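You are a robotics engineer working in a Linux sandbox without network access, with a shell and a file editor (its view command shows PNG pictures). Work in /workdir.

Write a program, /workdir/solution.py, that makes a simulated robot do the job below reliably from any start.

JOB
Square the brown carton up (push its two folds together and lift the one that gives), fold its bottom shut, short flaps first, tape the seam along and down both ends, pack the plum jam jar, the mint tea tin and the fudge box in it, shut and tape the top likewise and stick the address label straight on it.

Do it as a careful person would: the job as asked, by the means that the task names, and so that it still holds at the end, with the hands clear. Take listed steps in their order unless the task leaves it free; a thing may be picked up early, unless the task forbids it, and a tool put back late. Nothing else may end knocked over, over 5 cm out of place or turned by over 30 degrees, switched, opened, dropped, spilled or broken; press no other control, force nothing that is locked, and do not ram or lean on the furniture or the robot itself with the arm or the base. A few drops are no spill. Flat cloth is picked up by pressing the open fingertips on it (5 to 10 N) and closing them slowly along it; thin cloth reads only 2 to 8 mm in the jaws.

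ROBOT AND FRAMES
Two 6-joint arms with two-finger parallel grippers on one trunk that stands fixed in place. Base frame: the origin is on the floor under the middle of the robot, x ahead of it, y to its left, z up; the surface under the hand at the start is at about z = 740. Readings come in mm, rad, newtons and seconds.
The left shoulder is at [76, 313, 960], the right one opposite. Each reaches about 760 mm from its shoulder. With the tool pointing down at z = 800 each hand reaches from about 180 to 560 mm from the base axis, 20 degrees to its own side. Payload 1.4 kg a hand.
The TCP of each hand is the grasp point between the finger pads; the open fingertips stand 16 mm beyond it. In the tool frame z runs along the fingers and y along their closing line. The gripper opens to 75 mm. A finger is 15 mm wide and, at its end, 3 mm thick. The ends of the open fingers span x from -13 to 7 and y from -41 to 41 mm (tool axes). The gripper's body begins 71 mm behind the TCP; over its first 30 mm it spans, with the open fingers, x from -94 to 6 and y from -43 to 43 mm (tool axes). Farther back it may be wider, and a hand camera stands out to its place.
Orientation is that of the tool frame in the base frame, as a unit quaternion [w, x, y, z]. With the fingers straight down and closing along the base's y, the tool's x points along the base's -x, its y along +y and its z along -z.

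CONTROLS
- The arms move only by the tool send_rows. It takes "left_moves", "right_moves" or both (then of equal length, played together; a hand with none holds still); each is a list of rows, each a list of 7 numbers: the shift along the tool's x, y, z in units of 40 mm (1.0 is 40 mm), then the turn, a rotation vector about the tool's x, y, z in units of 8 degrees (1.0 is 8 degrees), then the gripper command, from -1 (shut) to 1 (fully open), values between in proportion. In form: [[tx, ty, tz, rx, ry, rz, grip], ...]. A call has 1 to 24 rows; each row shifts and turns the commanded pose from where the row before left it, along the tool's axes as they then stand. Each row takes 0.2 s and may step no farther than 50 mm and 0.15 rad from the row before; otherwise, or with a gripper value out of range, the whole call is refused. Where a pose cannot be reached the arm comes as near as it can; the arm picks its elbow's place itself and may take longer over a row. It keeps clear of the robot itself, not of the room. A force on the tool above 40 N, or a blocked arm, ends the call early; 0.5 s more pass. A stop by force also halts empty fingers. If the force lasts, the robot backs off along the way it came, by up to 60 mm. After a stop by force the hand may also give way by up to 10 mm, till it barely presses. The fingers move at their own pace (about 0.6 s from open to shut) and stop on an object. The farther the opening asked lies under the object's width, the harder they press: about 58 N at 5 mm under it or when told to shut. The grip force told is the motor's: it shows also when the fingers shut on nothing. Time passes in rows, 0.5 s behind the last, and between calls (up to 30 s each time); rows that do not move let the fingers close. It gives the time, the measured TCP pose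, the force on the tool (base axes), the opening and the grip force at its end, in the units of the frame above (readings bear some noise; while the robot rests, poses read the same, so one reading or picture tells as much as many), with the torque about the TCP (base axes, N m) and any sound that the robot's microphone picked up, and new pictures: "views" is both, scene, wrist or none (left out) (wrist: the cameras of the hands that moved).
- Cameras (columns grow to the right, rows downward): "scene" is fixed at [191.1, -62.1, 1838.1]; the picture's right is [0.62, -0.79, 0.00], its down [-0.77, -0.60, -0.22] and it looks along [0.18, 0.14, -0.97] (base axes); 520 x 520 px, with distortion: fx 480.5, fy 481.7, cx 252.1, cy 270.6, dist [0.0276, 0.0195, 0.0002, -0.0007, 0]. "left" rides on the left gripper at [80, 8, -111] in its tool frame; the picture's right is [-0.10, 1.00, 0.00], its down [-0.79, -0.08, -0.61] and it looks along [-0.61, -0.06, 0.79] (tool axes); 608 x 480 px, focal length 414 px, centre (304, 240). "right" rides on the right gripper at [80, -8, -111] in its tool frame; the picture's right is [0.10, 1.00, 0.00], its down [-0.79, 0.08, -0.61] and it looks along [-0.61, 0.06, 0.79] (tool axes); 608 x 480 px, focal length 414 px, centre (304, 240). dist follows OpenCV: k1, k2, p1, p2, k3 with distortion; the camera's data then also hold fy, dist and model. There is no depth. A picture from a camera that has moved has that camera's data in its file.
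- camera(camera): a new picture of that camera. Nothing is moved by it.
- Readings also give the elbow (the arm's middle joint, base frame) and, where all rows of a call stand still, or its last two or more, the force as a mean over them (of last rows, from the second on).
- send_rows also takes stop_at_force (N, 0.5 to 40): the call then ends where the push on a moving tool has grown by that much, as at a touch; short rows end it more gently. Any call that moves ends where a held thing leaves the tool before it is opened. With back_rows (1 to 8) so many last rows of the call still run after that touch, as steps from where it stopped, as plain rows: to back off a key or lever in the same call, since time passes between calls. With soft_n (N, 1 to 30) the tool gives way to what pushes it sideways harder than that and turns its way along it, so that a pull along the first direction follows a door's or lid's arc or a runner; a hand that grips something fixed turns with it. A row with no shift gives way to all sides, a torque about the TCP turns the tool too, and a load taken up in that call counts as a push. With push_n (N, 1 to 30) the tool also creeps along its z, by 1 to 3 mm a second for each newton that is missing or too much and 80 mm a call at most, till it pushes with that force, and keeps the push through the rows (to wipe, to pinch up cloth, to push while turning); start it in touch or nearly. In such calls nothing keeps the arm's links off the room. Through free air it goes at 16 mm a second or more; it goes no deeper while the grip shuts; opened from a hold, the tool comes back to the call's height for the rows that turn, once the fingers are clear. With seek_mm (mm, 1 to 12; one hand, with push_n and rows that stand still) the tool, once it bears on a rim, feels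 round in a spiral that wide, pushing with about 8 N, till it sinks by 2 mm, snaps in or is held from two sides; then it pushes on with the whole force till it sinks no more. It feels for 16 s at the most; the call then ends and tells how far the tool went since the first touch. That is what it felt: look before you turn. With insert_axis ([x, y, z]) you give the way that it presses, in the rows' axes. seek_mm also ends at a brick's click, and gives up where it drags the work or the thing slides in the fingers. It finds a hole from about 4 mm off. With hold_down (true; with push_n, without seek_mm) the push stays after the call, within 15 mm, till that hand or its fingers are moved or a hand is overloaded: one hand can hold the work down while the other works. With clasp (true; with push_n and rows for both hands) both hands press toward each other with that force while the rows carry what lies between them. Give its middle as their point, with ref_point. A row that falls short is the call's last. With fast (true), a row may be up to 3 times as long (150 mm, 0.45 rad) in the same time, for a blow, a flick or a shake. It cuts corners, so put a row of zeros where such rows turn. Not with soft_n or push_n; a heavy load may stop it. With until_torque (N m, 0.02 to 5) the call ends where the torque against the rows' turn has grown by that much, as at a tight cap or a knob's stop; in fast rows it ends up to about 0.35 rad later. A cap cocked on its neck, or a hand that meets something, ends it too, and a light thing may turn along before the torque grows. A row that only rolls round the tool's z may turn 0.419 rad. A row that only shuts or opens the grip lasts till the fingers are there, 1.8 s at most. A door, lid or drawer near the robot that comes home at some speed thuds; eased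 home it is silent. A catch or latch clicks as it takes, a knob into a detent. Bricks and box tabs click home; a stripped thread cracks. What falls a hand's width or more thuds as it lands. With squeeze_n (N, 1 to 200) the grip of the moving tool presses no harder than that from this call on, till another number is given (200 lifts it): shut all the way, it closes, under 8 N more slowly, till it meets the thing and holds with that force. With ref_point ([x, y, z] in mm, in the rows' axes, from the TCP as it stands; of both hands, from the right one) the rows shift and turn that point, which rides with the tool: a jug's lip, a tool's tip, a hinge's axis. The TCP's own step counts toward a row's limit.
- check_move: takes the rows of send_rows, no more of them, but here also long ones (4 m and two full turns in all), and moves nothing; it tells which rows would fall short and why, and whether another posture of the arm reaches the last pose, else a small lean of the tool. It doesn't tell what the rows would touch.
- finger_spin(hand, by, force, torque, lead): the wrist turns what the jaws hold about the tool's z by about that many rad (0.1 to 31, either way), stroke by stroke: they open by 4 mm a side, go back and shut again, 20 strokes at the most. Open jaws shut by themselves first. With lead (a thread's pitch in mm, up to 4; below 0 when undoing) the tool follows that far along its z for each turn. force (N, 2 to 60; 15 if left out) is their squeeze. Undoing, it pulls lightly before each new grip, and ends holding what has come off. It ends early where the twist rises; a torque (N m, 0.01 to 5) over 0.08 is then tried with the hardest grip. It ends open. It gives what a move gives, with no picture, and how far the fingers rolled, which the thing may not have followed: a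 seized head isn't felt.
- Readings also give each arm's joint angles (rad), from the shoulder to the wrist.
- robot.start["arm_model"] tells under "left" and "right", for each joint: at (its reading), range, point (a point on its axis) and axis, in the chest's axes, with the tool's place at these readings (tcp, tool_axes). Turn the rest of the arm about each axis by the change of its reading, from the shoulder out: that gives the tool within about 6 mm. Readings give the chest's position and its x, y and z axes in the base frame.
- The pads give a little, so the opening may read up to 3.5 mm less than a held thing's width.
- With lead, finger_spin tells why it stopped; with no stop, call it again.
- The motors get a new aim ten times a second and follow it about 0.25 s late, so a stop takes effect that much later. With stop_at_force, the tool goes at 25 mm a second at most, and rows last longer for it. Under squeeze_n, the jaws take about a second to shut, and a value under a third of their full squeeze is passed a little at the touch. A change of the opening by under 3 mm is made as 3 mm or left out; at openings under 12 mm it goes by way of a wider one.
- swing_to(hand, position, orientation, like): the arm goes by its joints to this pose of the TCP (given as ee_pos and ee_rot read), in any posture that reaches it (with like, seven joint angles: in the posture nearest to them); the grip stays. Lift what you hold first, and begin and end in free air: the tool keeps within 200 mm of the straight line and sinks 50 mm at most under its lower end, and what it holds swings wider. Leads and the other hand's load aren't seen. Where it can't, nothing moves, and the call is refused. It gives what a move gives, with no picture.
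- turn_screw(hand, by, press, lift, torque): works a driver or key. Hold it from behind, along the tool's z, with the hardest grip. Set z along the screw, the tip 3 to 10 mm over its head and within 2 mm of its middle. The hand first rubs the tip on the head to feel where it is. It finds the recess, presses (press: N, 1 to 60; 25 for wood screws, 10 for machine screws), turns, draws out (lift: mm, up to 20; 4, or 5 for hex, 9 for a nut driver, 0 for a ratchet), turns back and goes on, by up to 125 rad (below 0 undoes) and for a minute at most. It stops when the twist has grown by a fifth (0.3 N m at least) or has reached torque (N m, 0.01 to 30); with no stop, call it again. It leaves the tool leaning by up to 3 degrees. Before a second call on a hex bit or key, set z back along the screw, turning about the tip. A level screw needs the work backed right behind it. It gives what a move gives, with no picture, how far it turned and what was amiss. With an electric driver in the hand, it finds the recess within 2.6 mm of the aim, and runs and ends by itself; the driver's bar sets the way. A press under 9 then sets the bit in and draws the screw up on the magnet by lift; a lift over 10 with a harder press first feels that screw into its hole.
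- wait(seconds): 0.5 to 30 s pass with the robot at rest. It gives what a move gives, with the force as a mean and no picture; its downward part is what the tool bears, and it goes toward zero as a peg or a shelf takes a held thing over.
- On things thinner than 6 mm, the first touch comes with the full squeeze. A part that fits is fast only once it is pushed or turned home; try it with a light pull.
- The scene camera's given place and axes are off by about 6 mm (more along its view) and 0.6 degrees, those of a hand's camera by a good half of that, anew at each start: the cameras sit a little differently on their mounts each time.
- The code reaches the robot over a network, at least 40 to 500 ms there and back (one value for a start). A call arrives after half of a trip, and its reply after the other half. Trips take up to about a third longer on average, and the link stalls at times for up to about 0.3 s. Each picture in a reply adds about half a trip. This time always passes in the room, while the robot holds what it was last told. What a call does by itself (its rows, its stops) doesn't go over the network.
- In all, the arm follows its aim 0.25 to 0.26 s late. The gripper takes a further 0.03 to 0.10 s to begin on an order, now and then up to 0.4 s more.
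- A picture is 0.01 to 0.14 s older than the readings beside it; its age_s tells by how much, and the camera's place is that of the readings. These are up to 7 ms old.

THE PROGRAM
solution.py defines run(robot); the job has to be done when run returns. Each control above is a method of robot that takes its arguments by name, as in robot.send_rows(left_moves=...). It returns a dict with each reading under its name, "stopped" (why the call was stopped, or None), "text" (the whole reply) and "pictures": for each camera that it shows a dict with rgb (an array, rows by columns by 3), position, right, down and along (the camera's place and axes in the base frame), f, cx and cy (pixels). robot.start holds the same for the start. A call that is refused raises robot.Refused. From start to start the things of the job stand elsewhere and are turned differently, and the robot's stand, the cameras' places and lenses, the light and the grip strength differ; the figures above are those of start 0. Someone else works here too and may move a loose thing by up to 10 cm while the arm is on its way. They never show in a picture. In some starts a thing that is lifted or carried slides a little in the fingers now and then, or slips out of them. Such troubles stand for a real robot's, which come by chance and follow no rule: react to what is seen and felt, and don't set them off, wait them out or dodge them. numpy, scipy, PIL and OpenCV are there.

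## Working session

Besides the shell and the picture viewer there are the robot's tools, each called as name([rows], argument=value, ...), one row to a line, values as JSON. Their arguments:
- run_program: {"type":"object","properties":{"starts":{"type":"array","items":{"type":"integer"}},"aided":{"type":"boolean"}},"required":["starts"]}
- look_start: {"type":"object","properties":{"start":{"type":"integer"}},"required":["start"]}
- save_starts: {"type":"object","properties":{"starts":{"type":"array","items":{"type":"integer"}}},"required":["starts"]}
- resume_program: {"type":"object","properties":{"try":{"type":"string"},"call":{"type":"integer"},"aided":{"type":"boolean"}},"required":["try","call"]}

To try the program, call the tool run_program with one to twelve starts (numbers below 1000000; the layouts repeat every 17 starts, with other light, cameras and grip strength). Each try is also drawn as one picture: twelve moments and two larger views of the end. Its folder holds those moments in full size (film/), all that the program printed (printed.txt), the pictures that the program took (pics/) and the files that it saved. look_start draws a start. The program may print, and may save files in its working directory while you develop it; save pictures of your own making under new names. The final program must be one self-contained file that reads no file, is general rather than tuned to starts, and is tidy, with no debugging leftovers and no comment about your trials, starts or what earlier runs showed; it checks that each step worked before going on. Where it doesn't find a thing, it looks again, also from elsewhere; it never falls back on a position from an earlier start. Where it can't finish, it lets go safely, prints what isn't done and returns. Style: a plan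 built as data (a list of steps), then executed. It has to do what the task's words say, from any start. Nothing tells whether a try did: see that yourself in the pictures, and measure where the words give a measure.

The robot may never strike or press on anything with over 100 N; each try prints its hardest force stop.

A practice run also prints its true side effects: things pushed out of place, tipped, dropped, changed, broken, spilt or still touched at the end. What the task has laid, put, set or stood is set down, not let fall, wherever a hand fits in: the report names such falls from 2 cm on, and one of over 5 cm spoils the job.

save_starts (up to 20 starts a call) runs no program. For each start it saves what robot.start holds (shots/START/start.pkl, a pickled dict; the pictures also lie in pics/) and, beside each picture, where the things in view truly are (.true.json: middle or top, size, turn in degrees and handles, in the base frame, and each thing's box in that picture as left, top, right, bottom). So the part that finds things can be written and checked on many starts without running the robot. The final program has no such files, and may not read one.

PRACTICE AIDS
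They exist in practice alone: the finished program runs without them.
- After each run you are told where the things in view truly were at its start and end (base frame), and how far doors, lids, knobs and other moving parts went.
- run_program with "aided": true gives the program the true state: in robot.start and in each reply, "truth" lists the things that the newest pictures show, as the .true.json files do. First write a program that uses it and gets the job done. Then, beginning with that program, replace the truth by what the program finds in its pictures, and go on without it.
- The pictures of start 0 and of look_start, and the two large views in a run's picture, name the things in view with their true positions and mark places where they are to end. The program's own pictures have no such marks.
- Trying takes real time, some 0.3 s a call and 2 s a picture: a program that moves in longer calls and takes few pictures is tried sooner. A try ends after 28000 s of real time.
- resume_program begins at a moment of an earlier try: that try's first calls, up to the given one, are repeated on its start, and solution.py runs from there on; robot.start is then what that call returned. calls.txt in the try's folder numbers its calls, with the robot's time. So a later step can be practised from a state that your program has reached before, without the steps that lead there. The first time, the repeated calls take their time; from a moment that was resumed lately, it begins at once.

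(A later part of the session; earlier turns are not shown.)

run_program(starts=[119,120,121,122,123,124,125,127,128,130,132,133], aided=true)

```text
start 119: the program ran to its end; ended at 619 s after 262 calls; force stops 0; side effects: none; picture: runs/096_start119/film.png
truly, at the start (base frame, mm): brown carton middle [376.0, 7.0, 742.0], turned -97.0 degrees; plum jam jar middle [562.0, 210.0, 778.0], turned 177.0 degrees; brown carton inside top [332.0, 12.0, 818.0], turned -97.0 degrees; mint tea tin middle [457.0, 216.0, 779.0], turned 177.0 degrees; fudge box middle [512.0, 298.0, 764.0], turned 179.0 degrees; address label middle [516.0, -343.0, 815.0], turned -106.0 degrees; blue tape gun middle [422.0, -552.0, 769.0], turned -15.0 degrees; label feeder middle [541.0, -350.0, 777.0], turned -106.0 degrees; brown carton right wall middle [352.0, -177.0, 744.0], turned to 2.0 degrees (shut 90.0, open 0.0); brown carton right bottom flap middle [268.0, -166.0, 744.0], turned to -0.0 degrees (shut 90.0, open 0.0); brown carton right top flap middle [437.0, -188.0, 744.0], turned to -0.0 degrees (shut 90.0, open 0.0); brown carton back wall middle [357.0, -142.0, 751.0], turned to 178.0 degrees (shut 90.0, open 0.0); brown carton back bottom flap middle [269.0, -131.0, 751.0], turned to 0.0 degrees (shut 90.0, open 0.0); brown carton back top flap middle [445.0, -153.0, 751.0], turned to 0.0 degrees (shut 90.0, open 0.0); gift tray middle [509.0, 253.0, 746.0], turned 177.0 degrees
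truly, at the end (base frame, mm): brown carton middle [447.0, 67.0, 866.0], turned 166.0 degrees; plum jam jar middle [562.0, 210.0, 778.0], turned 177.0 degrees; brown carton inside top [429.0, -7.0, 911.0], turned 166.0 degrees; mint tea tin middle [457.0, 216.0, 779.0], turned 177.0 degrees; fudge box middle [512.0, 298.0, 764.0], turned 179.0 degrees; address label middle [516.0, -343.0, 815.0], turned -106.0 degrees; brown carton back bottom flap middle [405.0, -81.0, 955.0], turned to -1.4 degrees (shut 90.0, open 0.0); brown carton front bottom flap middle [447.0, 67.0, 955.0], turned to 0.0 degrees (shut 90.0, open 0.0); brown carton back wall middle [405.0, -80.0, 866.0], turned to 92.4 degrees (shut 90.0, open 0.0); brown carton right bottom flap middle [354.0, 9.0, 916.0], turned to 86.5 degrees (shut 90.0, open 0.0); brown carton right wall middle [318.0, 20.0, 866.0], turned to 87.6 degrees (shut 90.0, open 0.0); label feeder middle [541.0, -350.0, 777.0], turned -106.0 degrees; blue tape gun middle [422.0, -552.0, 769.0], turned -15.0 degrees; gift tray middle [509.0, 253.0, 746.0], turned 177.0 degrees; brown carton left bottom flap middle [505.0, -24.0, 936.0], turned to 53.5 degrees (shut 90.0, open 0.0); brown carton back top flap middle [405.0, -80.0, 778.0], turned to 1.0 degrees (shut 90.0, open 0.0)
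truly, parts that move: brown carton right wall turns from 90 (shut) to 0 (open) degrees: 2 at the start, 2 to 87.6 on the way, 87.6 at the end; brown carton right bottom flap turns from 90 (shut) to 0 (open) degrees: -0 at the start, -0.3 to 164.4 on the way, 86.5 at the end; brown carton right top flap turns from 90 (shut) to 0 (open) degrees: -0 at the start, -0 to 1.6 on the way, 1.2 at the end; brown carton back wall turns from 90 (shut) to 0 (open) degrees: 178 at the start, 45.2 to 178 on the way, 92.4 at the end; brown carton back bottom flap turns from 90 (shut) to 0 (open) degrees: 0 at the start, -6 to 4.5 on the way, -1.4 at the end; brown carton back top flap turns from 90 (shut) to 0 (open) degrees: 0 at the start, -0.2 to 1 on the way, 1 at the end; brown carton left wall turns from 90 (shut) to 0 (open) degrees: 2 at the start, 2 to 134.8 on the way, 87.6 at the end; brown carton left bottom flap turns from 90 (shut) to 0 (open) degrees: 0 at the start, 0 to 103.2 on the way, 53.5 at the end

start 120: the program ran to its end; ended at 355 s after 158 calls; force stops 0; side effects: none; picture: runs/096_start120/film.png
truly, at the start (base frame, mm): brown carton middle [375.0, 33.0, 742.0], turned -79.0 degrees; plum jam jar middle [619.0, 331.0, 778.0], turned -176.0 degrees; brown carton inside top [331.0, 24.0, 818.0], turned -79.0 degrees; mint tea tin middle [515.0, 325.0, 779.0], turned -176.0 degrees; fudge box middle [559.0, 413.0, 764.0], turned -174.0 degrees; address label middle [470.0, -307.0, 815.0], turned -81.0 degrees; blue tape gun middle [428.0, -498.0, 769.0], turned 15.0 degrees; label feeder middle [495.0, -303.0, 777.0], turned -81.0 degrees; brown carton right bottom flap middle [327.0, -165.0, 744.0], turned to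 -0.0 degrees (shut 90.0, open 0.0); brown carton back bottom flap middle [317.0, -131.0, 751.0], turned to 0.0 degrees (shut 90.0, open 0.0); brown carton right wall middle [411.0, -149.0, 744.0], turned to 2.0 degrees (shut 90.0, open 0.0); brown carton back wall middle [404.0, -114.0, 751.0], turned to 178.0 degrees (shut 90.0, open 0.0); gift tray middle [562.0, 368.0, 746.0], turned -176.0 degrees; brown carton back top flap middle [491.0, -97.0, 751.0], turned to 0.0 degrees (shut 90.0, open 0.0)
truly, at the end (base frame, mm): plum jam jar middle [619.0, 331.0, 778.0], turned -176.0 degrees; brown carton inside top [393.0, 75.0, 819.0], turned -111.0 degrees; mint tea tin middle [515.0, 325.0, 779.0], turned -176.0 degrees; fudge box middle [559.0, 413.0, 764.0], turned -174.0 degrees; address label middle [470.0, -307.0, 815.0], turned -81.0 degrees; label feeder middle [495.0, -303.0, 777.0], turned -81.0 degrees; blue tape gun middle [428.0, -498.0, 769.0], turned 15.0 degrees; brown carton left bottom flap middle [368.0, 122.0, 748.0], turned to 0.0 degrees (shut 90.0, open 0.0); gift tray middle [562.0, 368.0, 746.0], turned -176.0 degrees; brown carton front bottom flap middle [352.0, 91.0, 742.0], turned to -0.0 degrees (shut 90.0, open 0.0); brown carton back wall middle [381.0, -81.0, 751.0], turned to 178.0 degrees (shut 90.0, open 0.0); brown carton left wall middle [447.0, 91.0, 748.0], turned to 2.0 degrees (shut 90.0, open 0.0)
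truly, parts that move: brown carton right bottom flap turns from 90 (shut) to 0 (open) degrees: -0 at the start, -0 to -0 on the way, -0 at the end; brown carton back bottom flap turns from 90 (shut) to 0 (open) degrees: 0 at the start, 0 to 0 on the way, 0 at the end; brown carton right wall turns from 90 (shut) to 0 (open) degrees: 2 at the start, 2 to 2 on the way, 2 at the end; brown carton back wall turns from 90 (shut) to 0 (open) degrees: 178 at the start, 178 to 178 on the way, 178 at the end; brown carton back top flap turns from 90 (shut) to 0 (open) degrees: 0 at the start, 0 to 0 on the way, 0 at the end; brown carton left top flap turns from 90 (shut) to 0 (open) degrees: 0 at the start, 0 to 0 on the way, 0 at the end; brown carton left wall turns from 90 (shut) to 0 (open) degrees: 2 at the start, 2 to 2 on the way, 2 at the end; brown carton front top flap turns from 90 (shut) to 0 (open) degrees: 0 at the start, 0 to 0 on the way, 0 at the end

start 121: the program ran to its end; ended at 539 s after 216 calls; force stops 0; side effects: none; picture: runs/096_start121/film.png
truly, at the start (base frame, mm): brown carton middle [463.0, 69.0, 742.0], turned -70.0 degrees; plum jam jar middle [590.0, 291.0, 778.0], turned 120.0 degrees; brown carton inside top [421.0, 54.0, 818.0], turned -70.0 degrees; mint tea tin middle [537.0, 382.0, 779.0], turned 120.0 degrees; fudge box middle [635.0, 381.0, 764.0], turned 122.0 degrees; address label middle [523.0, -301.0, 815.0], turned -90.0 degrees; brown carton front bottom flap middle [379.0, 39.0, 742.0], turned to 0.0 degrees (shut 90.0, open 0.0); brown carton left bottom flap middle [371.0, 73.0, 748.0], turned to 0.0 degrees (shut 90.0, open 0.0); brown carton back bottom flap middle [430.0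, -103.0, 751.0], turned to 0.0 degrees (shut 90.0, open 0.0); brown carton left wall middle [451.0, 102.0, 748.0], turned to 2.0 degrees (shut 90.0, open 0.0); brown carton back wall middle [514.0, -73.0, 751.0], turned to 178.0 degrees (shut 90.0, open 0.0); brown carton left top flap middle [531.0, 130.0, 748.0], turned to 0.0 degrees (shut 90.0, open 0.0); brown carton front top flap middle [547.0, 99.0, 742.0], turned to 0.0 degrees (shut 90.0, open 0.0); brown carton back top flap middle [597.0, -42.0, 751.0], turned to 0.0 degrees (shut 90.0, open 0.0); label feeder middle [549.0, -301.0, 777.0], turned -90.0 degrees
truly, at the end (base frame, mm): brown carton middle [454.0, 69.0, 866.0], turned 168.0 degrees; plum jam jar middle [590.0, 291.0, 778.0], turned 120.0 degrees; brown carton inside top [438.0, -6.0, 911.0], turned 168.0 degrees; mint tea tin middle [537.0, 382.0, 779.0], turned 120.0 degrees; fudge box middle [635.0, 381.0, 764.0], turned 122.0 degrees; address label middle [523.0, -301.0, 815.0], turned -90.0 degrees; brown carton back bottom flap middle [415.0, -81.0, 955.0], turned to -1.5 degrees (shut 90.0, open 0.0); brown carton front bottom flap middle [454.0, 69.0, 955.0], turned to 0.2 degrees (shut 90.0, open 0.0); brown carton back wall middle [415.0, -80.0, 866.0], turned to 92.6 degrees (shut 90.0, open 0.0); brown carton right bottom flap middle [362.0, 9.0, 914.0], turned to 88.7 degrees (shut 90.0, open 0.0); brown carton right wall middle [325.0, 18.0, 866.0], turned to 87.4 degrees (shut 90.0, open 0.0); label feeder middle [549.0, -301.0, 777.0], turned -90.0 degrees; blue tape gun middle [491.0, -485.0, 769.0], turned 6.0 degrees; brown carton left bottom flap middle [514.0, -21.0, 936.0], turned to 54.2 degrees (shut 90.0, open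 0.0); brown carton back top flap middle [415.0, -79.0, 778.0], turned to 0.7 degrees (shut 90.0, open 0.0)
truly, parts that move: brown carton front bottom flap turns from 90 (shut) to 0 (open) degrees: 0 at the start, 0 to 0.9 on the way, 0.2 at the end; brown carton left bottom flap turns from 90 (shut) to 0 (open) degrees: 0 at the start, 0 to 104.2 on the way, 54.2 at the end; brown carton back bottom flap turns from 90 (shut) to 0 (open) degrees: 0 at the start, -6.7 to 4.2 on the way, -1.5 at the end; brown carton left wall turns from 90 (shut) to 0 (open) degrees: 2 at the start, 2 to 135 on the way, 87.4 at the end; brown carton back wall turns from 90 (shut) to 0 (open) degrees: 178 at the start, 45 to 178 on the way, 92.6 at the end; brown carton left top flap turns from 90 (shut) to 0 (open) degrees: 0 at the start, 0 to 1.4 on the way, 1.3 at the end; brown carton front top flap turns from 90 (shut) to 0 (open) degrees: 0 at the start, 0 to 1.8 on the way, 0.8 at the end; brown carton back top flap turns from 90 (shut) to 0 (open) degrees: 0 at the start, -0.1 to 0.7 on the way, 0.7 at the end

start 122: the program ran to its end; ended at 490 s after 202 calls; force stops 0; side effects: none; picture: runs/096_start122/film.png
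truly, at the start (base frame, mm): brown carton middle [466.0, 23.0, 742.0], turned -114.0 degrees; plum jam jar middle [590.0, 258.0, 778.0], turned 178.0 degrees; brown carton inside top [426.0, 41.0, 818.0], turned -114.0 degrees; mint tea tin middle [485.0, 262.0, 779.0], turned 178.0 degrees; fudge box middle [538.0, 345.0, 764.0], turned -180.0 degrees; address label middle [534.0, -308.0, 815.0], turned -95.0 degrees; brown carton back bottom flap middle [324.0, -78.0, 751.0], turned to 0.0 degrees (shut 90.0, open 0.0); brown carton back wall middle [405.0, -114.0, 751.0], turned to 178.0 degrees (shut 90.0, open 0.0); brown carton front bottom flap middle [385.0, 59.0, 742.0], turned to 0.0 degrees (shut 90.0, open 0.0); brown carton left bottom flap middle [403.0, 90.0, 748.0], turned to 0.0 degrees (shut 90.0, open 0.0); brown carton back top flap middle [486.0, -150.0, 751.0], turned to 0.0 degrees (shut 90.0, open 0.0); brown carton left wall middle [481.0, 55.0, 748.0], turned to 2.0 degrees (shut 90.0, open 0.0); brown carton front top flap middle [547.0, -14.0, 742.0], turned to 0.0 degrees (shut 90.0, open 0.0); brown carton left top flap middle [558.0, 20.0, 748.0], turned to 0.0 degrees (shut 90.0, open 0.0); label feeder middle [560.0, -310.0, 777.0], turned -95.0 degrees; gift tray middle [536.0, 300.0, 746.0], turned 178.0 degrees
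truly, at the end (base frame, mm): brown carton middle [468.0, 98.0, 866.0], turned 170.0 degrees; plum jam jar middle [590.0, 258.0, 778.0], turned 178.0 degrees; brown carton inside top [455.0, 22.0, 911.0], turned 170.0 degrees; mint tea tin middle [485.0, 262.0, 779.0], turned 178.0 degrees; fudge box middle [538.0, 345.0, 764.0], turned -180.0 degrees; address label middle [534.0, -308.0, 815.0], turned -95.0 degrees; brown carton front bottom flap middle [468.0, 98.0, 955.0], turned to 0.1 degrees (shut 90.0, open 0.0); brown carton back bottom flap middle [436.0, -53.0, 955.0], turned to -1.4 degrees (shut 90.0, open 0.0); brown carton right bottom flap middle [379.0, 34.0, 915.0], turned to 87.4 degrees (shut 90.0, open 0.0); brown carton right wall middle [341.0, 41.0, 866.0], turned to 87.4 degrees (shut 90.0, open 0.0); brown carton back wall middle [436.0, -52.0, 866.0], turned to 92.6 degrees (shut 90.0, open 0.0); blue tape gun middle [445.0, -507.0, 769.0], turned -13.0 degrees; label feeder middle [560.0, -310.0, 777.0], turned -95.0 degrees; gift tray middle [536.0, 300.0, 746.0], turned 178.0 degrees; brown carton right top flap middle [341.0, 41.0, 782.0], turned to -0.0 degrees (shut 90.0, open 0.0); brown carton front top flap middle [467.0, 97.0, 778.0], turned to 1.1 degrees (shut 90.0, open 0.0)
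truly, parts that move: brown carton back bottom flap turns from 90 (shut) to 0 (open) degrees: 0 at the start, -4.9 to 4.2 on the way, -1.4 at the end; brown carton back wall turns from 90 (shut) to 0 (open) degrees: 178 at the start, 45 to 178 on the way, 92.6 at the end; brown carton front bottom flap turns from 90 (shut) to 0 (open) degrees: 0 at the start, 0 to 0.5 on the way, 0.1 at the end; brown carton left bottom flap turns from 90 (shut) to 0 (open) degrees: 0 at the start, 0 to 105.3 on the way, 54.6 at the end; brown carton back top flap turns from 90 (shut) to 0 (open) degrees: 0 at the start, -0.2 to 0.5 on the way, 0.5 at the end; brown carton left wall turns from 90 (shut) to 0 (open) degrees: 2 at the start, 2 to 135 on the way, 87.4 at the end; brown carton front top flap turns from 90 (shut) to 0 (open) degrees: 0 at the start, 0 to 1.5 on the way, 1.1 at the end; brown carton left top flap turns from 90 (shut) to 0 (open) degrees: 0 at the start, 0 to 0 on the way, 0 at the end

start 123: the program ran to its end; ended at 631 s after 233 calls; force stops 0; side effects: none; picture: runs/096_start123/film.png
truly, at the start (base frame, mm): brown carton middle [400.0, 92.0, 742.0], turned -92.0 degrees; plum jam jar middle [444.0, 467.0, 778.0], turned -49.0 degrees; brown carton inside top [356.0, 94.0, 818.0], turned -92.0 degrees; mint tea tin middle [513.0, 389.0, 779.0], turned -49.0 degrees; fudge box middle [416.0, 370.0, 764.0], turned -47.0 degrees; address label middle [465.0, -257.0, 815.0], turned -78.0 degrees; brown carton back bottom flap middle [306.0, -54.0, 751.0], turned to 0.0 degrees (shut 90.0, open 0.0); brown carton right bottom flap middle [308.0, -90.0, 744.0], turned to -0.0 degrees (shut 90.0, open 0.0); brown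 carton back wall middle [395.0, -58.0, 751.0], turned to 178.0 degrees (shut 90.0, open 0.0); brown carton front bottom flap middle [311.0, 95.0, 742.0], turned to 0.0 degrees (shut 90.0, open 0.0); gift tray middle [450.0, 400.0, 746.0], turned -49.0 degrees; brown carton right wall middle [393.0, -93.0, 744.0], turned to 2.0 degrees (shut 90.0, open 0.0); brown carton left bottom flap middle [317.0, 130.0, 748.0], turned to 0.0 degrees (shut 90.0, open 0.0); brown carton left wall middle [402.0, 127.0, 748.0], turned to 2.0 degrees (shut 90.0, open 0.0); brown carton back top flap middle [483.0, -61.0, 751.0], turned to 0.0 degrees (shut 90.0, open 0.0); brown carton right top flap middle [478.0, -96.0, 744.0], turned to -0.0 degrees (shut 90.0, open 0.0)
truly, at the end (base frame, mm): brown carton middle [484.0, 85.0, 866.0], turned 164.0 degrees; plum jam jar middle [444.0, 467.0, 778.0], turned -49.0 degrees; brown carton inside top [463.0, 11.0, 911.0], turned 164.0 degrees; mint tea tin middle [513.0, 389.0, 779.0], turned -49.0 degrees; fudge box middle [416.0, 370.0, 764.0], turned -47.0 degrees; address label middle [465.0, -257.0, 815.0], turned -78.0 degrees; blue tape gun middle [351.0, -447.0, 769.0], turned -2.0 degrees; brown carton back bottom flap middle [436.0, -62.0, 955.0], turned to -1.4 degrees (shut 90.0, open 0.0); brown carton front bottom flap middle [484.0, 85.0, 955.0], turned to 0.5 degrees (shut 90.0, open 0.0); brown carton right bottom flap middle [389.0, 31.0, 916.0], turned to 85.2 degrees (shut 90.0, open 0.0); label feeder middle [490.0, -251.0, 777.0], turned -78.0 degrees; brown carton right wall middle [352.0, 43.0, 866.0], turned to 87.4 degrees (shut 90.0, open 0.0); brown carton back wall middle [436.0, -61.0, 866.0], turned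 to 92.6 degrees (shut 90.0, open 0.0); gift tray middle [450.0, 400.0, 746.0], turned -49.0 degrees; brown carton right top flap middle [353.0, 43.0, 782.0], turned to 0.0 degrees (shut 90.0, open 0.0); brown carton left bottom flap middle [538.0, -9.0, 935.0], turned to 56.0 degrees (shut 90.0, open 0.0)
truly, parts that move: brown carton back bottom flap turns from 90 (shut) to 0 (open) degrees: 0 at the start, -6.4 to 1.6 on the way, -1.4 at the end; brown carton right bottom flap turns from 90 (shut) to 0 (open) degrees: -0 at the start, -0 to 161.2 on the way, 85.2 at the end; brown carton back wall turns from 90 (shut) to 0 (open) degrees: 178 at the start, 45 to 178 on the way, 92.6 at the end; brown carton front bottom flap turns from 90 (shut) to 0 (open) degrees: 0 at the start, 0 to 0.5 on the way, 0.5 at the end; brown carton right wall turns from 90 (shut) to 0 (open) degrees: 2 at the start, 2 to 135 on the way, 87.4 at the end; brown carton left bottom flap turns from 90 (shut) to 0 (open) degrees: 0 at the start, 0 to 106.6 on the way, 56 at the end; brown carton left wall turns from 90 (shut) to 0 (open) degrees: 2 at the start, 2 to 135 on the way, 87.4 at the end; brown carton back top flap turns from 90 (shut) to 0 (open) degrees: 0 at the start, -0.1 to 1.8 on the way, 1.2 at the end

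start 124: the program ran to its end; ended at 1028 s after 435 calls; force stops 0; side effects: none; picture: runs/096_start124/film.png
truly, at the start (base frame, mm): brown carton middle [455.0, 100.0, 742.0], turned -90.0 degrees; plum jam jar middle [629.0, 470.0, 778.0], turned -42.0 degrees; brown carton inside top [410.0, 100.0, 818.0], turned -90.0 degrees; mint tea tin middle [707.0, 399.0, 779.0], turned -42.0 degrees; fudge box middle [613.0, 370.0, 764.0], turned -40.0 degrees; address label middle [524.0, -255.0, 815.0], turned -90.0 degrees; brown carton back bottom flap middle [366.0, -50.0, 751.0], turned to 0.0 degrees (shut 90.0, open 0.0); brown carton front bottom flap middle [366.0, 100.0, 742.0], turned to 0.0 degrees (shut 90.0, open 0.0); brown carton left bottom flap middle [370.0, 135.0, 748.0], turned to 0.0 degrees (shut 90.0, open 0.0); brown carton back wall middle [455.0, -50.0, 751.0], turned to 178.0 degrees (shut 90.0, open 0.0); brown carton left wall middle [455.0, 135.0, 748.0], turned to 2.0 degrees (shut 90.0, open 0.0); brown carton back top flap middle [544.0, -50.0, 751.0], turned to 0.0 degrees (shut 90.0, open 0.0); brown carton front top flap middle [544.0, 100.0, 742.0], turned to 0.0 degrees (shut 90.0, open 0.0); brown carton left top flap middle [540.0, 135.0, 748.0], turned to 0.0 degrees (shut 90.0, open 0.0); label feeder middle [550.0, -255.0, 777.0], turned -90.0 degrees
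truly, at the end (base frame, mm): brown carton middle [485.0, 141.0, 792.0], turned -15.0 degrees; plum jam jar middle [629.0, 470.0, 778.0], turned -42.0 degrees; brown carton inside top [465.0, 67.0, 748.0], turned -15.0 degrees; mint tea tin middle [707.0, 399.0, 779.0], turned -42.0 degrees; fudge box middle [613.0, 370.0, 764.0], turned -40.0 degrees; address label middle [524.0, -255.0, 815.0], turned -90.0 degrees; brown carton left top flap middle [358.0, 95.0, 877.0], turned to 1.3 degrees (shut 90.0, open 0.0); brown carton front top flap middle [485.0, 141.0, 881.0], turned to 0.1 degrees (shut 90.0, open 0.0); blue tape gun middle [488.0, -407.0, 769.0], turned 0.0 degrees; brown carton left wall middle [357.0, 95.0, 792.0], turned to 89.8 degrees (shut 90.0, open 0.0); label feeder middle [550.0, -255.0, 777.0], turned -90.0 degrees; brown carton back top flap middle [445.0, -7.0, 881.0], turned to 0.5 degrees (shut 90.0, open 0.0); brown carton left bottom flap middle [394.0, 86.0, 746.0], turned to 89.9 degrees (shut 90.0, open 0.0)
truly, parts that move: brown carton back bottom flap turns from 90 (shut) to 0 (open) degrees: 0 at the start, -5.6 to 90.3 on the way, 90.2 at the end; brown carton front bottom flap turns from 90 (shut) to 0 (open) degrees: 0 at the start, 0 to 90.3 on the way, 90.3 at the end; brown carton left bottom flap turns from 90 (shut) to 0 (open) degrees: 0 at the start, 0 to 105.1 on the way, 89.9 at the end; brown carton back wall turns from 90 (shut) to 0 (open) degrees: 178 at the start, 45 to 178 on the way, 90.2 at the end; brown carton left wall turns from 90 (shut) to 0 (open) degrees: 2 at the start, 2 to 135 on the way, 89.8 at the end; brown carton back top flap turns from 90 (shut) to 0 (open) degrees: 0 at the start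, -2.1 to 10 on the way, 0.5 at the end; brown carton front top flap turns from 90 (shut) to 0 (open) degrees: 0 at the start, -3.2 to 3.7 on the way, 0.1 at the end; brown carton left top flap turns from 90 (shut) to 0 (open) degrees: 0 at the start, 0 to 1.3 on the way, 1.3 at the end

start 125: the program ran to its end; ended at 1233 s after 610 calls; force stops 0; side effects: plum jam jar was let fall 5 cm into its place; picture: runs/096_start125/film.png
truly, at the start (base frame, mm): plum jam jar middle [514.0, 402.0, 778.0], turned 101.0 degrees; brown carton inside top [393.0, 178.0, 818.0], turned -96.0 degrees; mint tea tin middle [494.0, 505.0, 779.0], turned 101.0 degrees; fudge box middle [587.0, 472.0, 764.0], turned 103.0 degrees; address label middle [535.0, -198.0, 815.0], turned -97.0 degrees; brown carton back bottom flap middle [332.0, 34.0, 751.0], turned to 0.0 degrees (shut 90.0, open 0.0); brown carton back wall middle [421.0, 24.0, 751.0], turned to 178.0 degrees (shut 90.0, open 0.0); brown carton front bottom flap middle [349.0, 183.0, 742.0], turned to 0.0 degrees (shut 90.0, open 0.0); brown carton left bottom flap middle [357.0, 217.0, 748.0], turned to 0.0 degrees (shut 90.0, open 0.0); brown carton back top flap middle [509.0, 14.0, 751.0], turned to 0.0 degrees (shut 90.0, open 0.0); brown carton left wall middle [441.0, 208.0, 748.0], turned to 2.0 degrees (shut 90.0, open 0.0); brown carton front top flap middle [526.0, 163.0, 742.0], turned to 0.0 degrees (shut 90.0, open 0.0); brown carton left top flap middle [525.0, 199.0, 748.0], turned to 0.0 degrees (shut 90.0, open 0.0); label feeder middle [561.0, -201.0, 777.0], turned -97.0 degrees; gift tray middle [543.0, 463.0, 746.0], turned 101.0 degrees
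truly, at the end (base frame, mm): brown carton middle [466.0, 122.0, 792.0], turned -11.0 degrees; plum jam jar middle [518.0, 283.0, 767.0], turned -169.0 degrees; brown carton inside top [451.0, 47.0, 748.0], turned -11.0 degrees; mint tea tin middle [494.0, 505.0, 779.0], turned 101.0 degrees; fudge box middle [587.0, 472.0, 764.0], turned 103.0 degrees; address label middle [535.0, -198.0, 815.0], turned -97.0 degrees; brown carton front top flap middle [466.0, 121.0, 881.0], turned to 0.6 degrees (shut 90.0, open 0.0); brown carton left top flap middle [342.0, 68.0, 877.0], turned to 1.3 degrees (shut 90.0, open 0.0); blue tape gun middle [454.0, -384.0, 769.0], turned -10.0 degrees; brown carton left wall middle [341.0, 69.0, 792.0], turned to 89.8 degrees (shut 90.0, open 0.0); brown carton back top flap middle [436.0, -28.0, 881.0], turned to 1.5 degrees (shut 90.0, open 0.0); gift tray middle [543.0, 463.0, 746.0], turned 101.0 degrees; label feeder middle [561.0, -201.0, 777.0], turned -97.0 degrees; brown carton left bottom flap middle [379.0, 61.0, 746.0], turned to 89.9 degrees (shut 90.0, open 0.0)
truly, parts that move: brown carton back bottom flap turns from 90 (shut) to 0 (open) degrees: 0 at the start, -7.3 to 90.3 on the way, 90.2 at the end; brown carton back wall turns from 90 (shut) to 0 (open) degrees: 178 at the start, 45 to 178 on the way, 90.2 at the end; brown carton front bottom flap turns from 90 (shut) to 0 (open) degrees: 0 at the start, 0 to 90.3 on the way, 90.3 at the end; brown carton left bottom flap turns from 90 (shut) to 0 (open) degrees: 0 at the start, 0 to 105.5 on the way, 89.9 at the end; brown carton back top flap turns from 90 (shut) to 0 (open) degrees: 0 at the start, -0.3 to 6.4 on the way, 1.5 at the end; brown carton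 left wall turns from 90 (shut) to 0 (open) degrees: 2 at the start, 2 to 135 on the way, 89.8 at the end; brown carton front top flap turns from 90 (shut) to 0 (open) degrees: 0 at the start, -3.8 to 1.5 on the way, 0.6 at the end; brown carton left top flap turns from 90 (shut) to 0 (open) degrees: 0 at the start, 0 to 1.4 on the way, 1.3 at the end

start 127: the program ran to its end; ended at 555 s after 214 calls; force stops 0; side effects: none; picture: runs/096_start127/film.png
truly, at the start (base frame, mm): brown carton middle [382.0, 91.0, 742.0], turned -75.0 degrees; plum jam jar middle [616.0, 450.0, 778.0], turned -108.0 degrees; brown carton inside top [339.0, 79.0, 818.0], turned -75.0 degrees; mint tea tin middle [583.0, 350.0, 779.0], turned -108.0 degrees; fudge box middle [518.0, 424.0, 764.0], turned -106.0 degrees; address label middle [537.0, -268.0, 815.0], turned -85.0 degrees; brown carton back bottom flap middle [336.0, -77.0, 751.0], turned to 0.0 degrees (shut 90.0, open 0.0); brown carton front bottom flap middle [296.0, 67.0, 742.0], turned to 0.0 degrees (shut 90.0, open 0.0); brown carton left bottom flap middle [290.0, 102.0, 748.0], turned to 0.0 degrees (shut 90.0, open 0.0); brown carton back wall middle [421.0, -54.0, 751.0], turned to 178.0 degrees (shut 90.0, open 0.0); brown carton left wall middle [372.0, 125.0, 748.0], turned to 2.0 degrees (shut 90.0, open 0.0); brown carton back top flap middle [507.0, -30.0, 751.0], turned to 0.0 degrees (shut 90.0, open 0.0); brown carton front top flap middle [467.0, 114.0, 742.0], turned to 0.0 degrees (shut 90.0, open 0.0); brown carton left top flap middle [454.0, 147.0, 748.0], turned to 0.0 degrees (shut 90.0, open 0.0); gift tray middle [561.0, 410.0, 746.0], turned -108.0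 degrees; label feeder middle [563.0, -266.0, 777.0], turned -85.0 degrees
truly, at the end (base frame, mm): brown carton middle [463.0, 74.0, 866.0], turned 170.0 degrees; plum jam jar middle [616.0, 450.0, 778.0], turned -108.0 degrees; brown carton inside top [449.0, -1.0, 911.0], turned 170.0 degrees; mint tea tin middle [583.0, 350.0, 779.0], turned -108.0 degrees; fudge box middle [518.0, 424.0, 764.0], turned -106.0 degrees; address label middle [537.0, -268.0, 815.0], turned -85.0 degrees; brown carton back bottom flap middle [430.0, -77.0, 955.0], turned to -1.4 degrees (shut 90.0, open 0.0); brown carton front bottom flap middle [463.0, 74.0, 955.0], turned to 0.1 degrees (shut 90.0, open 0.0); blue tape gun middle [425.0, -434.0, 769.0], turned -5.0 degrees; brown carton back wall middle [430.0, -76.0, 866.0], turned to 92.2 degrees (shut 90.0, open 0.0); brown carton right bottom flap middle [374.0, 11.0, 915.0], turned to 86.7 degrees (shut 90.0, open 0.0); brown carton right wall middle [337.0, 20.0, 866.0], turned to 87.8 degrees (shut 90.0, open 0.0); label feeder middle [563.0, -266.0, 777.0], turned -85.0 degrees; brown carton left bottom flap middle [527.0, -14.0, 936.0], turned to 53.0 degrees (shut 90.0, open 0.0); brown carton back top flap middle [430.0, -75.0, 778.0], turned to 1.1 degrees (shut 90.0, open 0.0)
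truly, parts that move: brown carton back bottom flap turns from 90 (shut) to 0 (open) degrees: 0 at the start, -5.2 to 0 on the way, -1.4 at the end; brown carton front bottom flap turns from 90 (shut) to 0 (open) degrees: 0 at the start, 0 to 0.2 on the way, 0.1 at the end; brown carton left bottom flap turns from 90 (shut) to 0 (open) degrees: 0 at the start, 0 to 102.1 on the way, 53 at the end; brown carton back wall turns from 90 (shut) to 0 (open) degrees: 178 at the start, 45 to 178 on the way, 92.2 at the end; brown carton left wall turns from 90 (shut) to 0 (open) degrees: 2 at the start, 2 to 135 on the way, 87.8 at the end; brown carton back top flap turns from 90 (shut) to 0 (open) degrees: 0 at the start, 0 to 1.1 on the way, 1.1 at the end; brown carton front top flap turns from 90 (shut) to 0 (open) degrees: 0 at the start, 0 to 1.5 on the way, 0.6 at the end; brown carton left top flap turns from 90 (shut) to 0 (open) degrees: 0 at the start, 0 to 0 on the way, 0 at the end

start 128: the program ran to its end; ended at 509 s after 216 calls; force stops 0; side effects: none; picture: runs/096_start128/film.png
truly, at the start (base frame, mm): brown carton middle [355.0, 100.0, 742.0], turned -90.0 degrees; plum jam jar middle [471.0, 364.0, 778.0], turned 102.0 degrees; brown carton inside top [310.0, 100.0, 818.0], turned -90.0 degrees; mint tea tin middle [450.0, 467.0, 779.0], turned 102.0 degrees; fudge box middle [543.0, 435.0, 764.0], turned 104.0 degrees; address label middle [424.0, -255.0, 815.0], turned -90.0 degrees; brown carton back bottom flap middle [266.0, -50.0, 751.0], turned to 0.0 degrees (shut 90.0, open 0.0); brown carton back wall middle [355.0, -50.0, 751.0], turned to 178.0 degrees (shut 90.0, open 0.0); brown carton front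 bottom flap middle [266.0, 100.0, 742.0], turned to 0.0 degrees (shut 90.0, open 0.0); brown carton left bottom flap middle [270.0, 135.0, 748.0], turned to 0.0 degrees (shut 90.0, open 0.0); brown carton back top flap middle [444.0, -50.0, 751.0], turned to 0.0 degrees (shut 90.0, open 0.0); brown carton left wall middle [355.0, 135.0, 748.0], turned to 2.0 degrees (shut 90.0, open 0.0); brown carton front top flap middle [444.0, 100.0, 742.0], turned to 0.0 degrees (shut 90.0, open 0.0); brown carton left top flap middle [440.0, 135.0, 748.0], turned to 0.0 degrees (shut 90.0, open 0.0); label feeder middle [450.0, -255.0, 777.0], turned -90.0 degrees; gift tray middle [499.0, 426.0, 746.0], turned 102.0 degrees
truly, at the end (base frame, mm): brown carton middle [454.0, 124.0, 866.0], turned 170.0 degrees; plum jam jar middle [471.0, 364.0, 778.0], turned 102.0 degrees; brown carton inside top [441.0, 48.0, 911.0], turned 170.0 degrees; mint tea tin middle [450.0, 467.0, 779.0], turned 102.0 degrees; fudge box middle [543.0, 435.0, 764.0], turned 104.0 degrees; address label middle [424.0, -255.0, 815.0], turned -90.0 degrees; brown carton front bottom flap middle [454.0, 124.0, 955.0], turned to 0.1 degrees (shut 90.0, open 0.0); blue tape gun middle [390.0, -410.0, 769.0], turned 0.0 degrees; brown carton right bottom flap middle [365.0, 60.0, 916.0], turned to 85.3 degrees (shut 90.0, open 0.0); label feeder middle [450.0, -255.0, 777.0], turned -90.0 degrees; brown carton right wall middle [328.0, 68.0, 866.0], turned to 88.2 degrees (shut 90.0, open 0.0); brown carton back bottom flap middle [423.0, -28.0, 955.0], turned to -1.5 degrees (shut 90.0, open 0.0); brown carton back wall middle [423.0, -27.0, 866.0], turned to 91.8 degrees (shut 90.0, open 0.0); gift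 tray middle [499.0, 426.0, 746.0], turned 102.0 degrees; brown carton left bottom flap middle [517.0, 36.0, 934.0], turned to 56.7 degrees (shut 90.0, open 0.0); brown carton front top flap middle [454.0, 123.0, 778.0], turned to 0.8 degrees (shut 90.0, open 0.0)
truly, parts that move: brown carton back bottom flap turns from 90 (shut) to 0 (open) degrees: 0 at the start, -5.5 to 4.9 on the way, -1.5 at the end; brown carton back wall turns from 90 (shut) to 0 (open) degrees: 178 at the start, 45 to 178 on the way, 91.8 at the end; brown carton front bottom flap turns from 90 (shut) to 0 (open) degrees: 0 at the start, 0 to 1.2 on the way, 0.1 at the end; brown carton left bottom flap turns from 90 (shut) to 0 (open) degrees: 0 at the start, 0 to 109.6 on the way, 56.7 at the end; brown carton back top flap turns from 90 (shut) to 0 (open) degrees: 0 at the start, 0 to 1.2 on the way, 1.1 at the end; brown carton left wall turns from 90 (shut) to 0 (open) degrees: 2 at the start, 2 to 135 on the way, 88.2 at the end; brown carton front top flap turns from 90 (shut) to 0 (open) degrees: 0 at the start, 0 to 1.6 on the way, 0.8 at the end; brown carton left top flap turns from 90 (shut) to 0 (open) degrees: 0 at the start, 0 to 0 on the way, 0 at the end

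start 130: the program ran to its end; ended at 252 s after 107 calls; force stops 0; side effects: none; picture: runs/096_start130/film.png
truly, at the start (base frame, mm): plum jam jar middle [564.0, -176.0, 778.0], turned 98.0 degrees; brown carton inside top [219.0, -169.0, 818.0], turned -111.0 degrees; mint tea tin middle [550.0, -72.0, 779.0], turned 98.0 degrees; fudge box middle [641.0, -111.0, 764.0], turned 100.0 degrees; address label middle [87.0, -529.0, 815.0], turned -142.0 degrees; brown carton back top flap middle [289.0, -357.0, 751.0], turned to 0.0 degrees (shut 90.0, open 0.0); brown carton back wall middle [207.0, -325.0, 751.0], turned to 178.0 degrees (shut 90.0, open 0.0); brown carton front top flap middle [344.0, -217.0, 742.0], turned to 0.0 degrees (shut 90.0, open 0.0); brown carton left top flap middle [353.0, -183.0, 748.0], turned to 0.0 degrees (shut 90.0, open 0.0); brown carton left wall middle [274.0, -152.0, 748.0], turned to 2.0 degrees (shut 90.0, open 0.0); brown carton back bottom flap middle [124.0, -292.0, 751.0], turned to 0.0 degrees (shut 90.0, open 0.0); brown carton left bottom flap middle [194.0, -121.0, 748.0], turned to 0.0 degrees (shut 90.0, open 0.0); carton leaflet middle [398.0, -612.0, 873.0], turned -143.0 degrees; label feeder middle [103.0, -549.0, 777.0], turned -142.0 degrees; gift tray middle [597.0, -117.0, 746.0], turned 98.0 degrees
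truly, at the end (base frame, mm): brown carton middle [261.0, -185.0, 742.0], turned -111.0 degrees; plum jam jar middle [564.0, -176.0, 778.0], turned 98.0 degrees; brown carton inside top [219.0, -169.0, 818.0], turned -111.0 degrees; mint tea tin middle [550.0, -72.0, 779.0], turned 98.0 degrees; fudge box middle [641.0, -111.0, 764.0], turned 100.0 degrees; address label middle [87.0, -529.0, 815.0], turned -142.0 degrees; brown carton back top flap middle [289.0, -357.0, 751.0], turned to 0.0 degrees (shut 90.0, open 0.0); brown carton back wall middle [207.0, -325.0, 751.0], turned to 178.0 degrees (shut 90.0, open 0.0); brown carton front top flap middle [344.0, -217.0, 742.0], turned to 0.0 degrees (shut 90.0, open 0.0); brown carton back bottom flap middle [124.0, -292.0, 751.0], turned to 0.0 degrees (shut 90.0, open 0.0); brown carton left top flap middle [353.0, -183.0, 748.0], turned to 0.0 degrees (shut 90.0, open 0.0); carton leaflet middle [398.0, -612.0, 873.0], turned -143.0 degrees; brown carton left wall middle [274.0, -152.0, 748.0], turned to 2.0 degrees (shut 90.0, open 0.0); label feeder middle [103.0, -549.0, 777.0], turned -142.0 degrees; brown carton left bottom flap middle [194.0, -121.0, 748.0], turned to 0.0 degrees (shut 90.0, open 0.0)
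truly, parts that move: brown carton back top flap turns from 90 (shut) to 0 (open) degrees: 0 at the start, 0 to 0 on the way, 0 at the end; brown carton back wall turns from 90 (shut) to 0 (open) degrees: 178 at the start, 178 to 178 on the way, 178 at the end; brown carton front top flap turns from 90 (shut) to 0 (open) degrees: 0 at the start, 0 to 0 on the way, 0 at the end; brown carton left top flap turns from 90 (shut) to 0 (open) degrees: 0 at the start, 0 to 0 on the way, 0 at the end; brown carton left wall turns from 90 (shut) to 0 (open) degrees: 2 at the start, 2 to 2 on the way, 2 at the end; brown carton back bottom flap turns from 90 (shut) to 0 (open) degrees: 0 at the start, 0 to 0 on the way, 0 at the end; brown carton left bottom flap turns from 90 (shut) to 0 (open) degrees: 0 at the start, 0 to 0 on the way, 0 at the end; brown carton front bottom flap turns from 90 (shut) to 0 (open) degrees: 0 at the start, 0 to 0 on the way, 0 at the end

start 132: the program ran to its end; ended at 353 s after 143 calls; force stops 0; side effects: none; picture: runs/096_start132/film.png
truly, at the start (base frame, mm): brown carton middle [246.0, -187.0, 742.0], turned -131.0 degrees; plum jam jar middle [533.0, -53.0, 778.0], turned -49.0 degrees; brown carton inside top [212.0, -157.0, 818.0], turned -131.0 degrees; mint tea tin middle [601.0, -132.0, 779.0], turned -49.0 degrees; fudge box middle [505.0, -150.0, 764.0], turned -47.0 degrees; address label middle [59.0, -560.0, 815.0], turned -135.0 degrees; brown carton back top flap middle [213.0, -358.0, 751.0], turned to 0.0 degrees (shut 90.0, open 0.0); brown carton front top flap middle [312.0, -245.0, 742.0], turned to 0.0 degrees (shut 90.0, open 0.0); brown carton left top flap middle [333.0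, -216.0, 748.0], turned to 0.0 degrees (shut 90.0, open 0.0); brown carton back wall middle [147.0, -299.0, 751.0], turned to 178.0 degrees (shut 90.0, open 0.0); brown carton left wall middle [269.0, -160.0, 748.0], turned to 2.0 degrees (shut 90.0, open 0.0); brown carton back bottom flap middle [80.0, -240.0, 751.0], turned to 0.0 degrees (shut 90.0, open 0.0); carton leaflet middle [424.0, -623.0, 873.0], turned -130.0 degrees; brown carton front bottom flap middle [179.0, -128.0, 742.0], turned to 0.0 degrees (shut 90.0, open 0.0); brown carton left bottom flap middle [205.0, -104.0, 748.0], turned to 0.0 degrees (shut 90.0, open 0.0); label feeder middle [77.0, -579.0, 777.0], turned -135.0 degrees
truly, at the end (base frame, mm): brown carton middle [246.0, -187.0, 742.0], turned -131.0 degrees; plum jam jar middle [533.0, -53.0, 778.0], turned -49.0 degrees; brown carton inside top [212.0, -157.0, 818.0], turned -131.0 degrees; mint tea tin middle [601.0, -132.0, 779.0], turned -49.0 degrees; fudge box middle [505.0, -150.0, 764.0], turned -47.0 degrees; address label middle [59.0, -560.0, 815.0], turned -135.0 degrees; brown carton back top flap middle [213.0, -358.0, 751.0], turned to 0.0 degrees (shut 90.0, open 0.0); brown carton back wall middle [147.0, -299.0, 751.0], turned to 178.0 degrees (shut 90.0, open 0.0); brown carton front top flap middle [312.0, -245.0, 742.0], turned to 0.0 degrees (shut 90.0, open 0.0); brown carton left top flap middle [333.0, -216.0, 748.0], turned to 0.0 degrees (shut 90.0, open 0.0); brown carton left wall middle [269.0, -160.0, 748.0], turned to 2.0 degrees (shut 90.0, open 0.0); brown carton back bottom flap middle [80.0, -240.0, 751.0], turned to 0.0 degrees (shut 90.0, open 0.0); carton leaflet middle [424.0, -623.0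, 873.0], turned -130.0 degrees; brown carton front bottom flap middle [179.0, -128.0, 742.0], turned to 0.0 degrees (shut 90.0, open 0.0); brown carton left bottom flap middle [205.0, -104.0, 748.0], turned to 0.0 degrees (shut 90.0, open 0.0); label feeder middle [77.0, -579.0, 777.0], turned -135.0 degrees
truly, parts that move: brown carton back top flap turns from 90 (shut) to 0 (open) degrees: 0 at the start, 0 to 0 on the way, 0 at the end; brown carton front top flap turns from 90 (shut) to 0 (open) degrees: 0 at the start, 0 to 0 on the way, 0 at the end; brown carton left top flap turns from 90 (shut) to 0 (open) degrees: 0 at the start, 0 to 0 on the way, 0 at the end; brown carton back wall turns from 90 (shut) to 0 (open) degrees: 178 at the start, 178 to 178 on the way, 178 at the end; brown carton left wall turns from 90 (shut) to 0 (open) degrees: 2 at the start, 2 to 2 on the way, 2 at the end; brown carton back bottom flap turns from 90 (shut) to 0 (open) degrees: 0 at the start, 0 to 0 on the way, 0 at the end; brown carton front bottom flap turns from 90 (shut) to 0 (open) degrees: 0 at the start, 0 to 0 on the way, 0 at the end; brown carton left bottom flap turns from 90 (shut) to 0 (open) degrees: 0 at the start, 0 to 0 on the way, 0 at the end

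start 133: the program ran to its end; ended at 272 s after 126 calls; force stops 0; side effects: none; picture: runs/096_start133/film.png
truly, at the start (base frame, mm): brown carton middle [319.0, 164.0, 742.0], turned -99.0 degrees; plum jam jar middle [442.0, 366.0, 778.0], turned 87.0 degrees; brown carton inside top [275.0, 171.0, 818.0], turned -99.0 degrees; mint tea tin middle [449.0, 470.0, 779.0], turned 87.0 degrees; fudge box middle [531.0, 415.0, 764.0], turned 89.0 degrees; address label middle [461.0, -262.0, 815.0], turned -76.0 degrees; brown carton back wall middle [295.0, 16.0, 751.0], turned to 178.0 degrees (shut 90.0, open 0.0); brown carton back bottom flap middle [207.0, 30.0, 751.0], turned to 0.0 degrees (shut 90.0, open 0.0); brown carton back top flap middle [383.0, 2.0, 751.0], turned to 0.0 degrees (shut 90.0, open 0.0); brown carton front bottom flap middle [231.0, 178.0, 742.0], turned to 0.0 degrees (shut 90.0, open 0.0); brown carton left wall middle [324.0, 199.0, 748.0], turned to 2.0 degrees (shut 90.0, open 0.0); brown carton left bottom flap middle [240.0, 212.0, 748.0], turned to 0.0 degrees (shut 90.0, open 0.0); brown carton front top flap middle [406.0, 150.0, 742.0], turned to 0.0 degrees (shut 90.0, open 0.0); brown carton left top flap middle [408.0, 185.0, 748.0], turned to 0.0 degrees (shut 90.0, open 0.0); label feeder middle [486.0, -255.0, 777.0], turned -76.0 degrees; gift tray middle [486.0, 418.0, 746.0], turned 87.0 degrees
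truly, at the end (base frame, mm): brown carton middle [417.0, 134.0, 742.0], turned -105.0 degrees; plum jam jar middle [442.0, 366.0, 778.0], turned 87.0 degrees; brown carton inside top [374.0, 146.0, 818.0], turned -105.0 degrees; mint tea tin middle [449.0, 470.0, 779.0], turned 87.0 degrees; fudge box middle [531.0, 415.0, 764.0], turned 89.0 degrees; address label middle [461.0, -262.0, 815.0], turned -76.0 degrees; brown carton left bottom flap middle [353.0, 222.0, 806.0], turned to 0.8 degrees (shut 90.0, open 0.0); brown carton left wall middle [435.0, 200.0, 806.0], turned to 54.7 degrees (shut 90.0, open 0.0); brown carton back bottom flap middle [309.0, 74.0, 868.0], turned to 0.0 degrees (shut 90.0, open 0.0); blue tape gun middle [362.0, -456.0, 769.0], turned -10.0 degrees; brown carton back wall middle [394.0, 51.0, 868.0], turned to 125.3 degrees (shut 90.0, open 0.0); label feeder middle [486.0, -255.0, 777.0], turned -76.0 degrees; brown carton left top flap middle [517.0, 178.0, 806.0], turned to 0.1 degrees (shut 90.0, open 0.0); gift tray middle [486.0, 418.0, 746.0], turned 87.0 degrees; brown carton front bottom flap middle [331.0, 157.0, 742.0], turned to 0.0 degrees (shut 90.0, open 0.0); brown carton back top flap middle [480.0, 27.0, 868.0], turned to 0.0 degrees (shut 90.0, open 0.0)
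truly, parts that move: brown carton back wall turns from 90 (shut) to 0 (open) degrees: 178 at the start, 72.5 to 178 on the way, 125.3 at the end; brown carton back bottom flap turns from 90 (shut) to 0 (open) degrees: 0 at the start, 0 to 0 on the way, 0 at the end; brown carton back top flap turns from 90 (shut) to 0 (open) degrees: 0 at the start, 0 to 0 on the way, 0 at the end; brown carton front bottom flap turns from 90 (shut) to 0 (open) degrees: 0 at the start, -0.7 to 0.1 on the way, 0 at the end; brown carton left wall turns from 90 (shut) to 0 (open) degrees: 2 at the start, 2 to 107.5 on the way, 54.7 at the end; brown carton left bottom flap turns from 90 (shut) to 0 (open) degrees: 0 at the start, 0 to 2.8 on the way, 0.8 at the end; brown carton front top flap turns from 90 (shut) to 0 (open) degrees: 0 at the start, 0 to 0.8 on the way, 0.8 at the end; brown carton left top flap turns from 90 (shut) to 0 (open) degrees: 0 at the start, 0 to 0.1 on the way, 0.1 at the end
```

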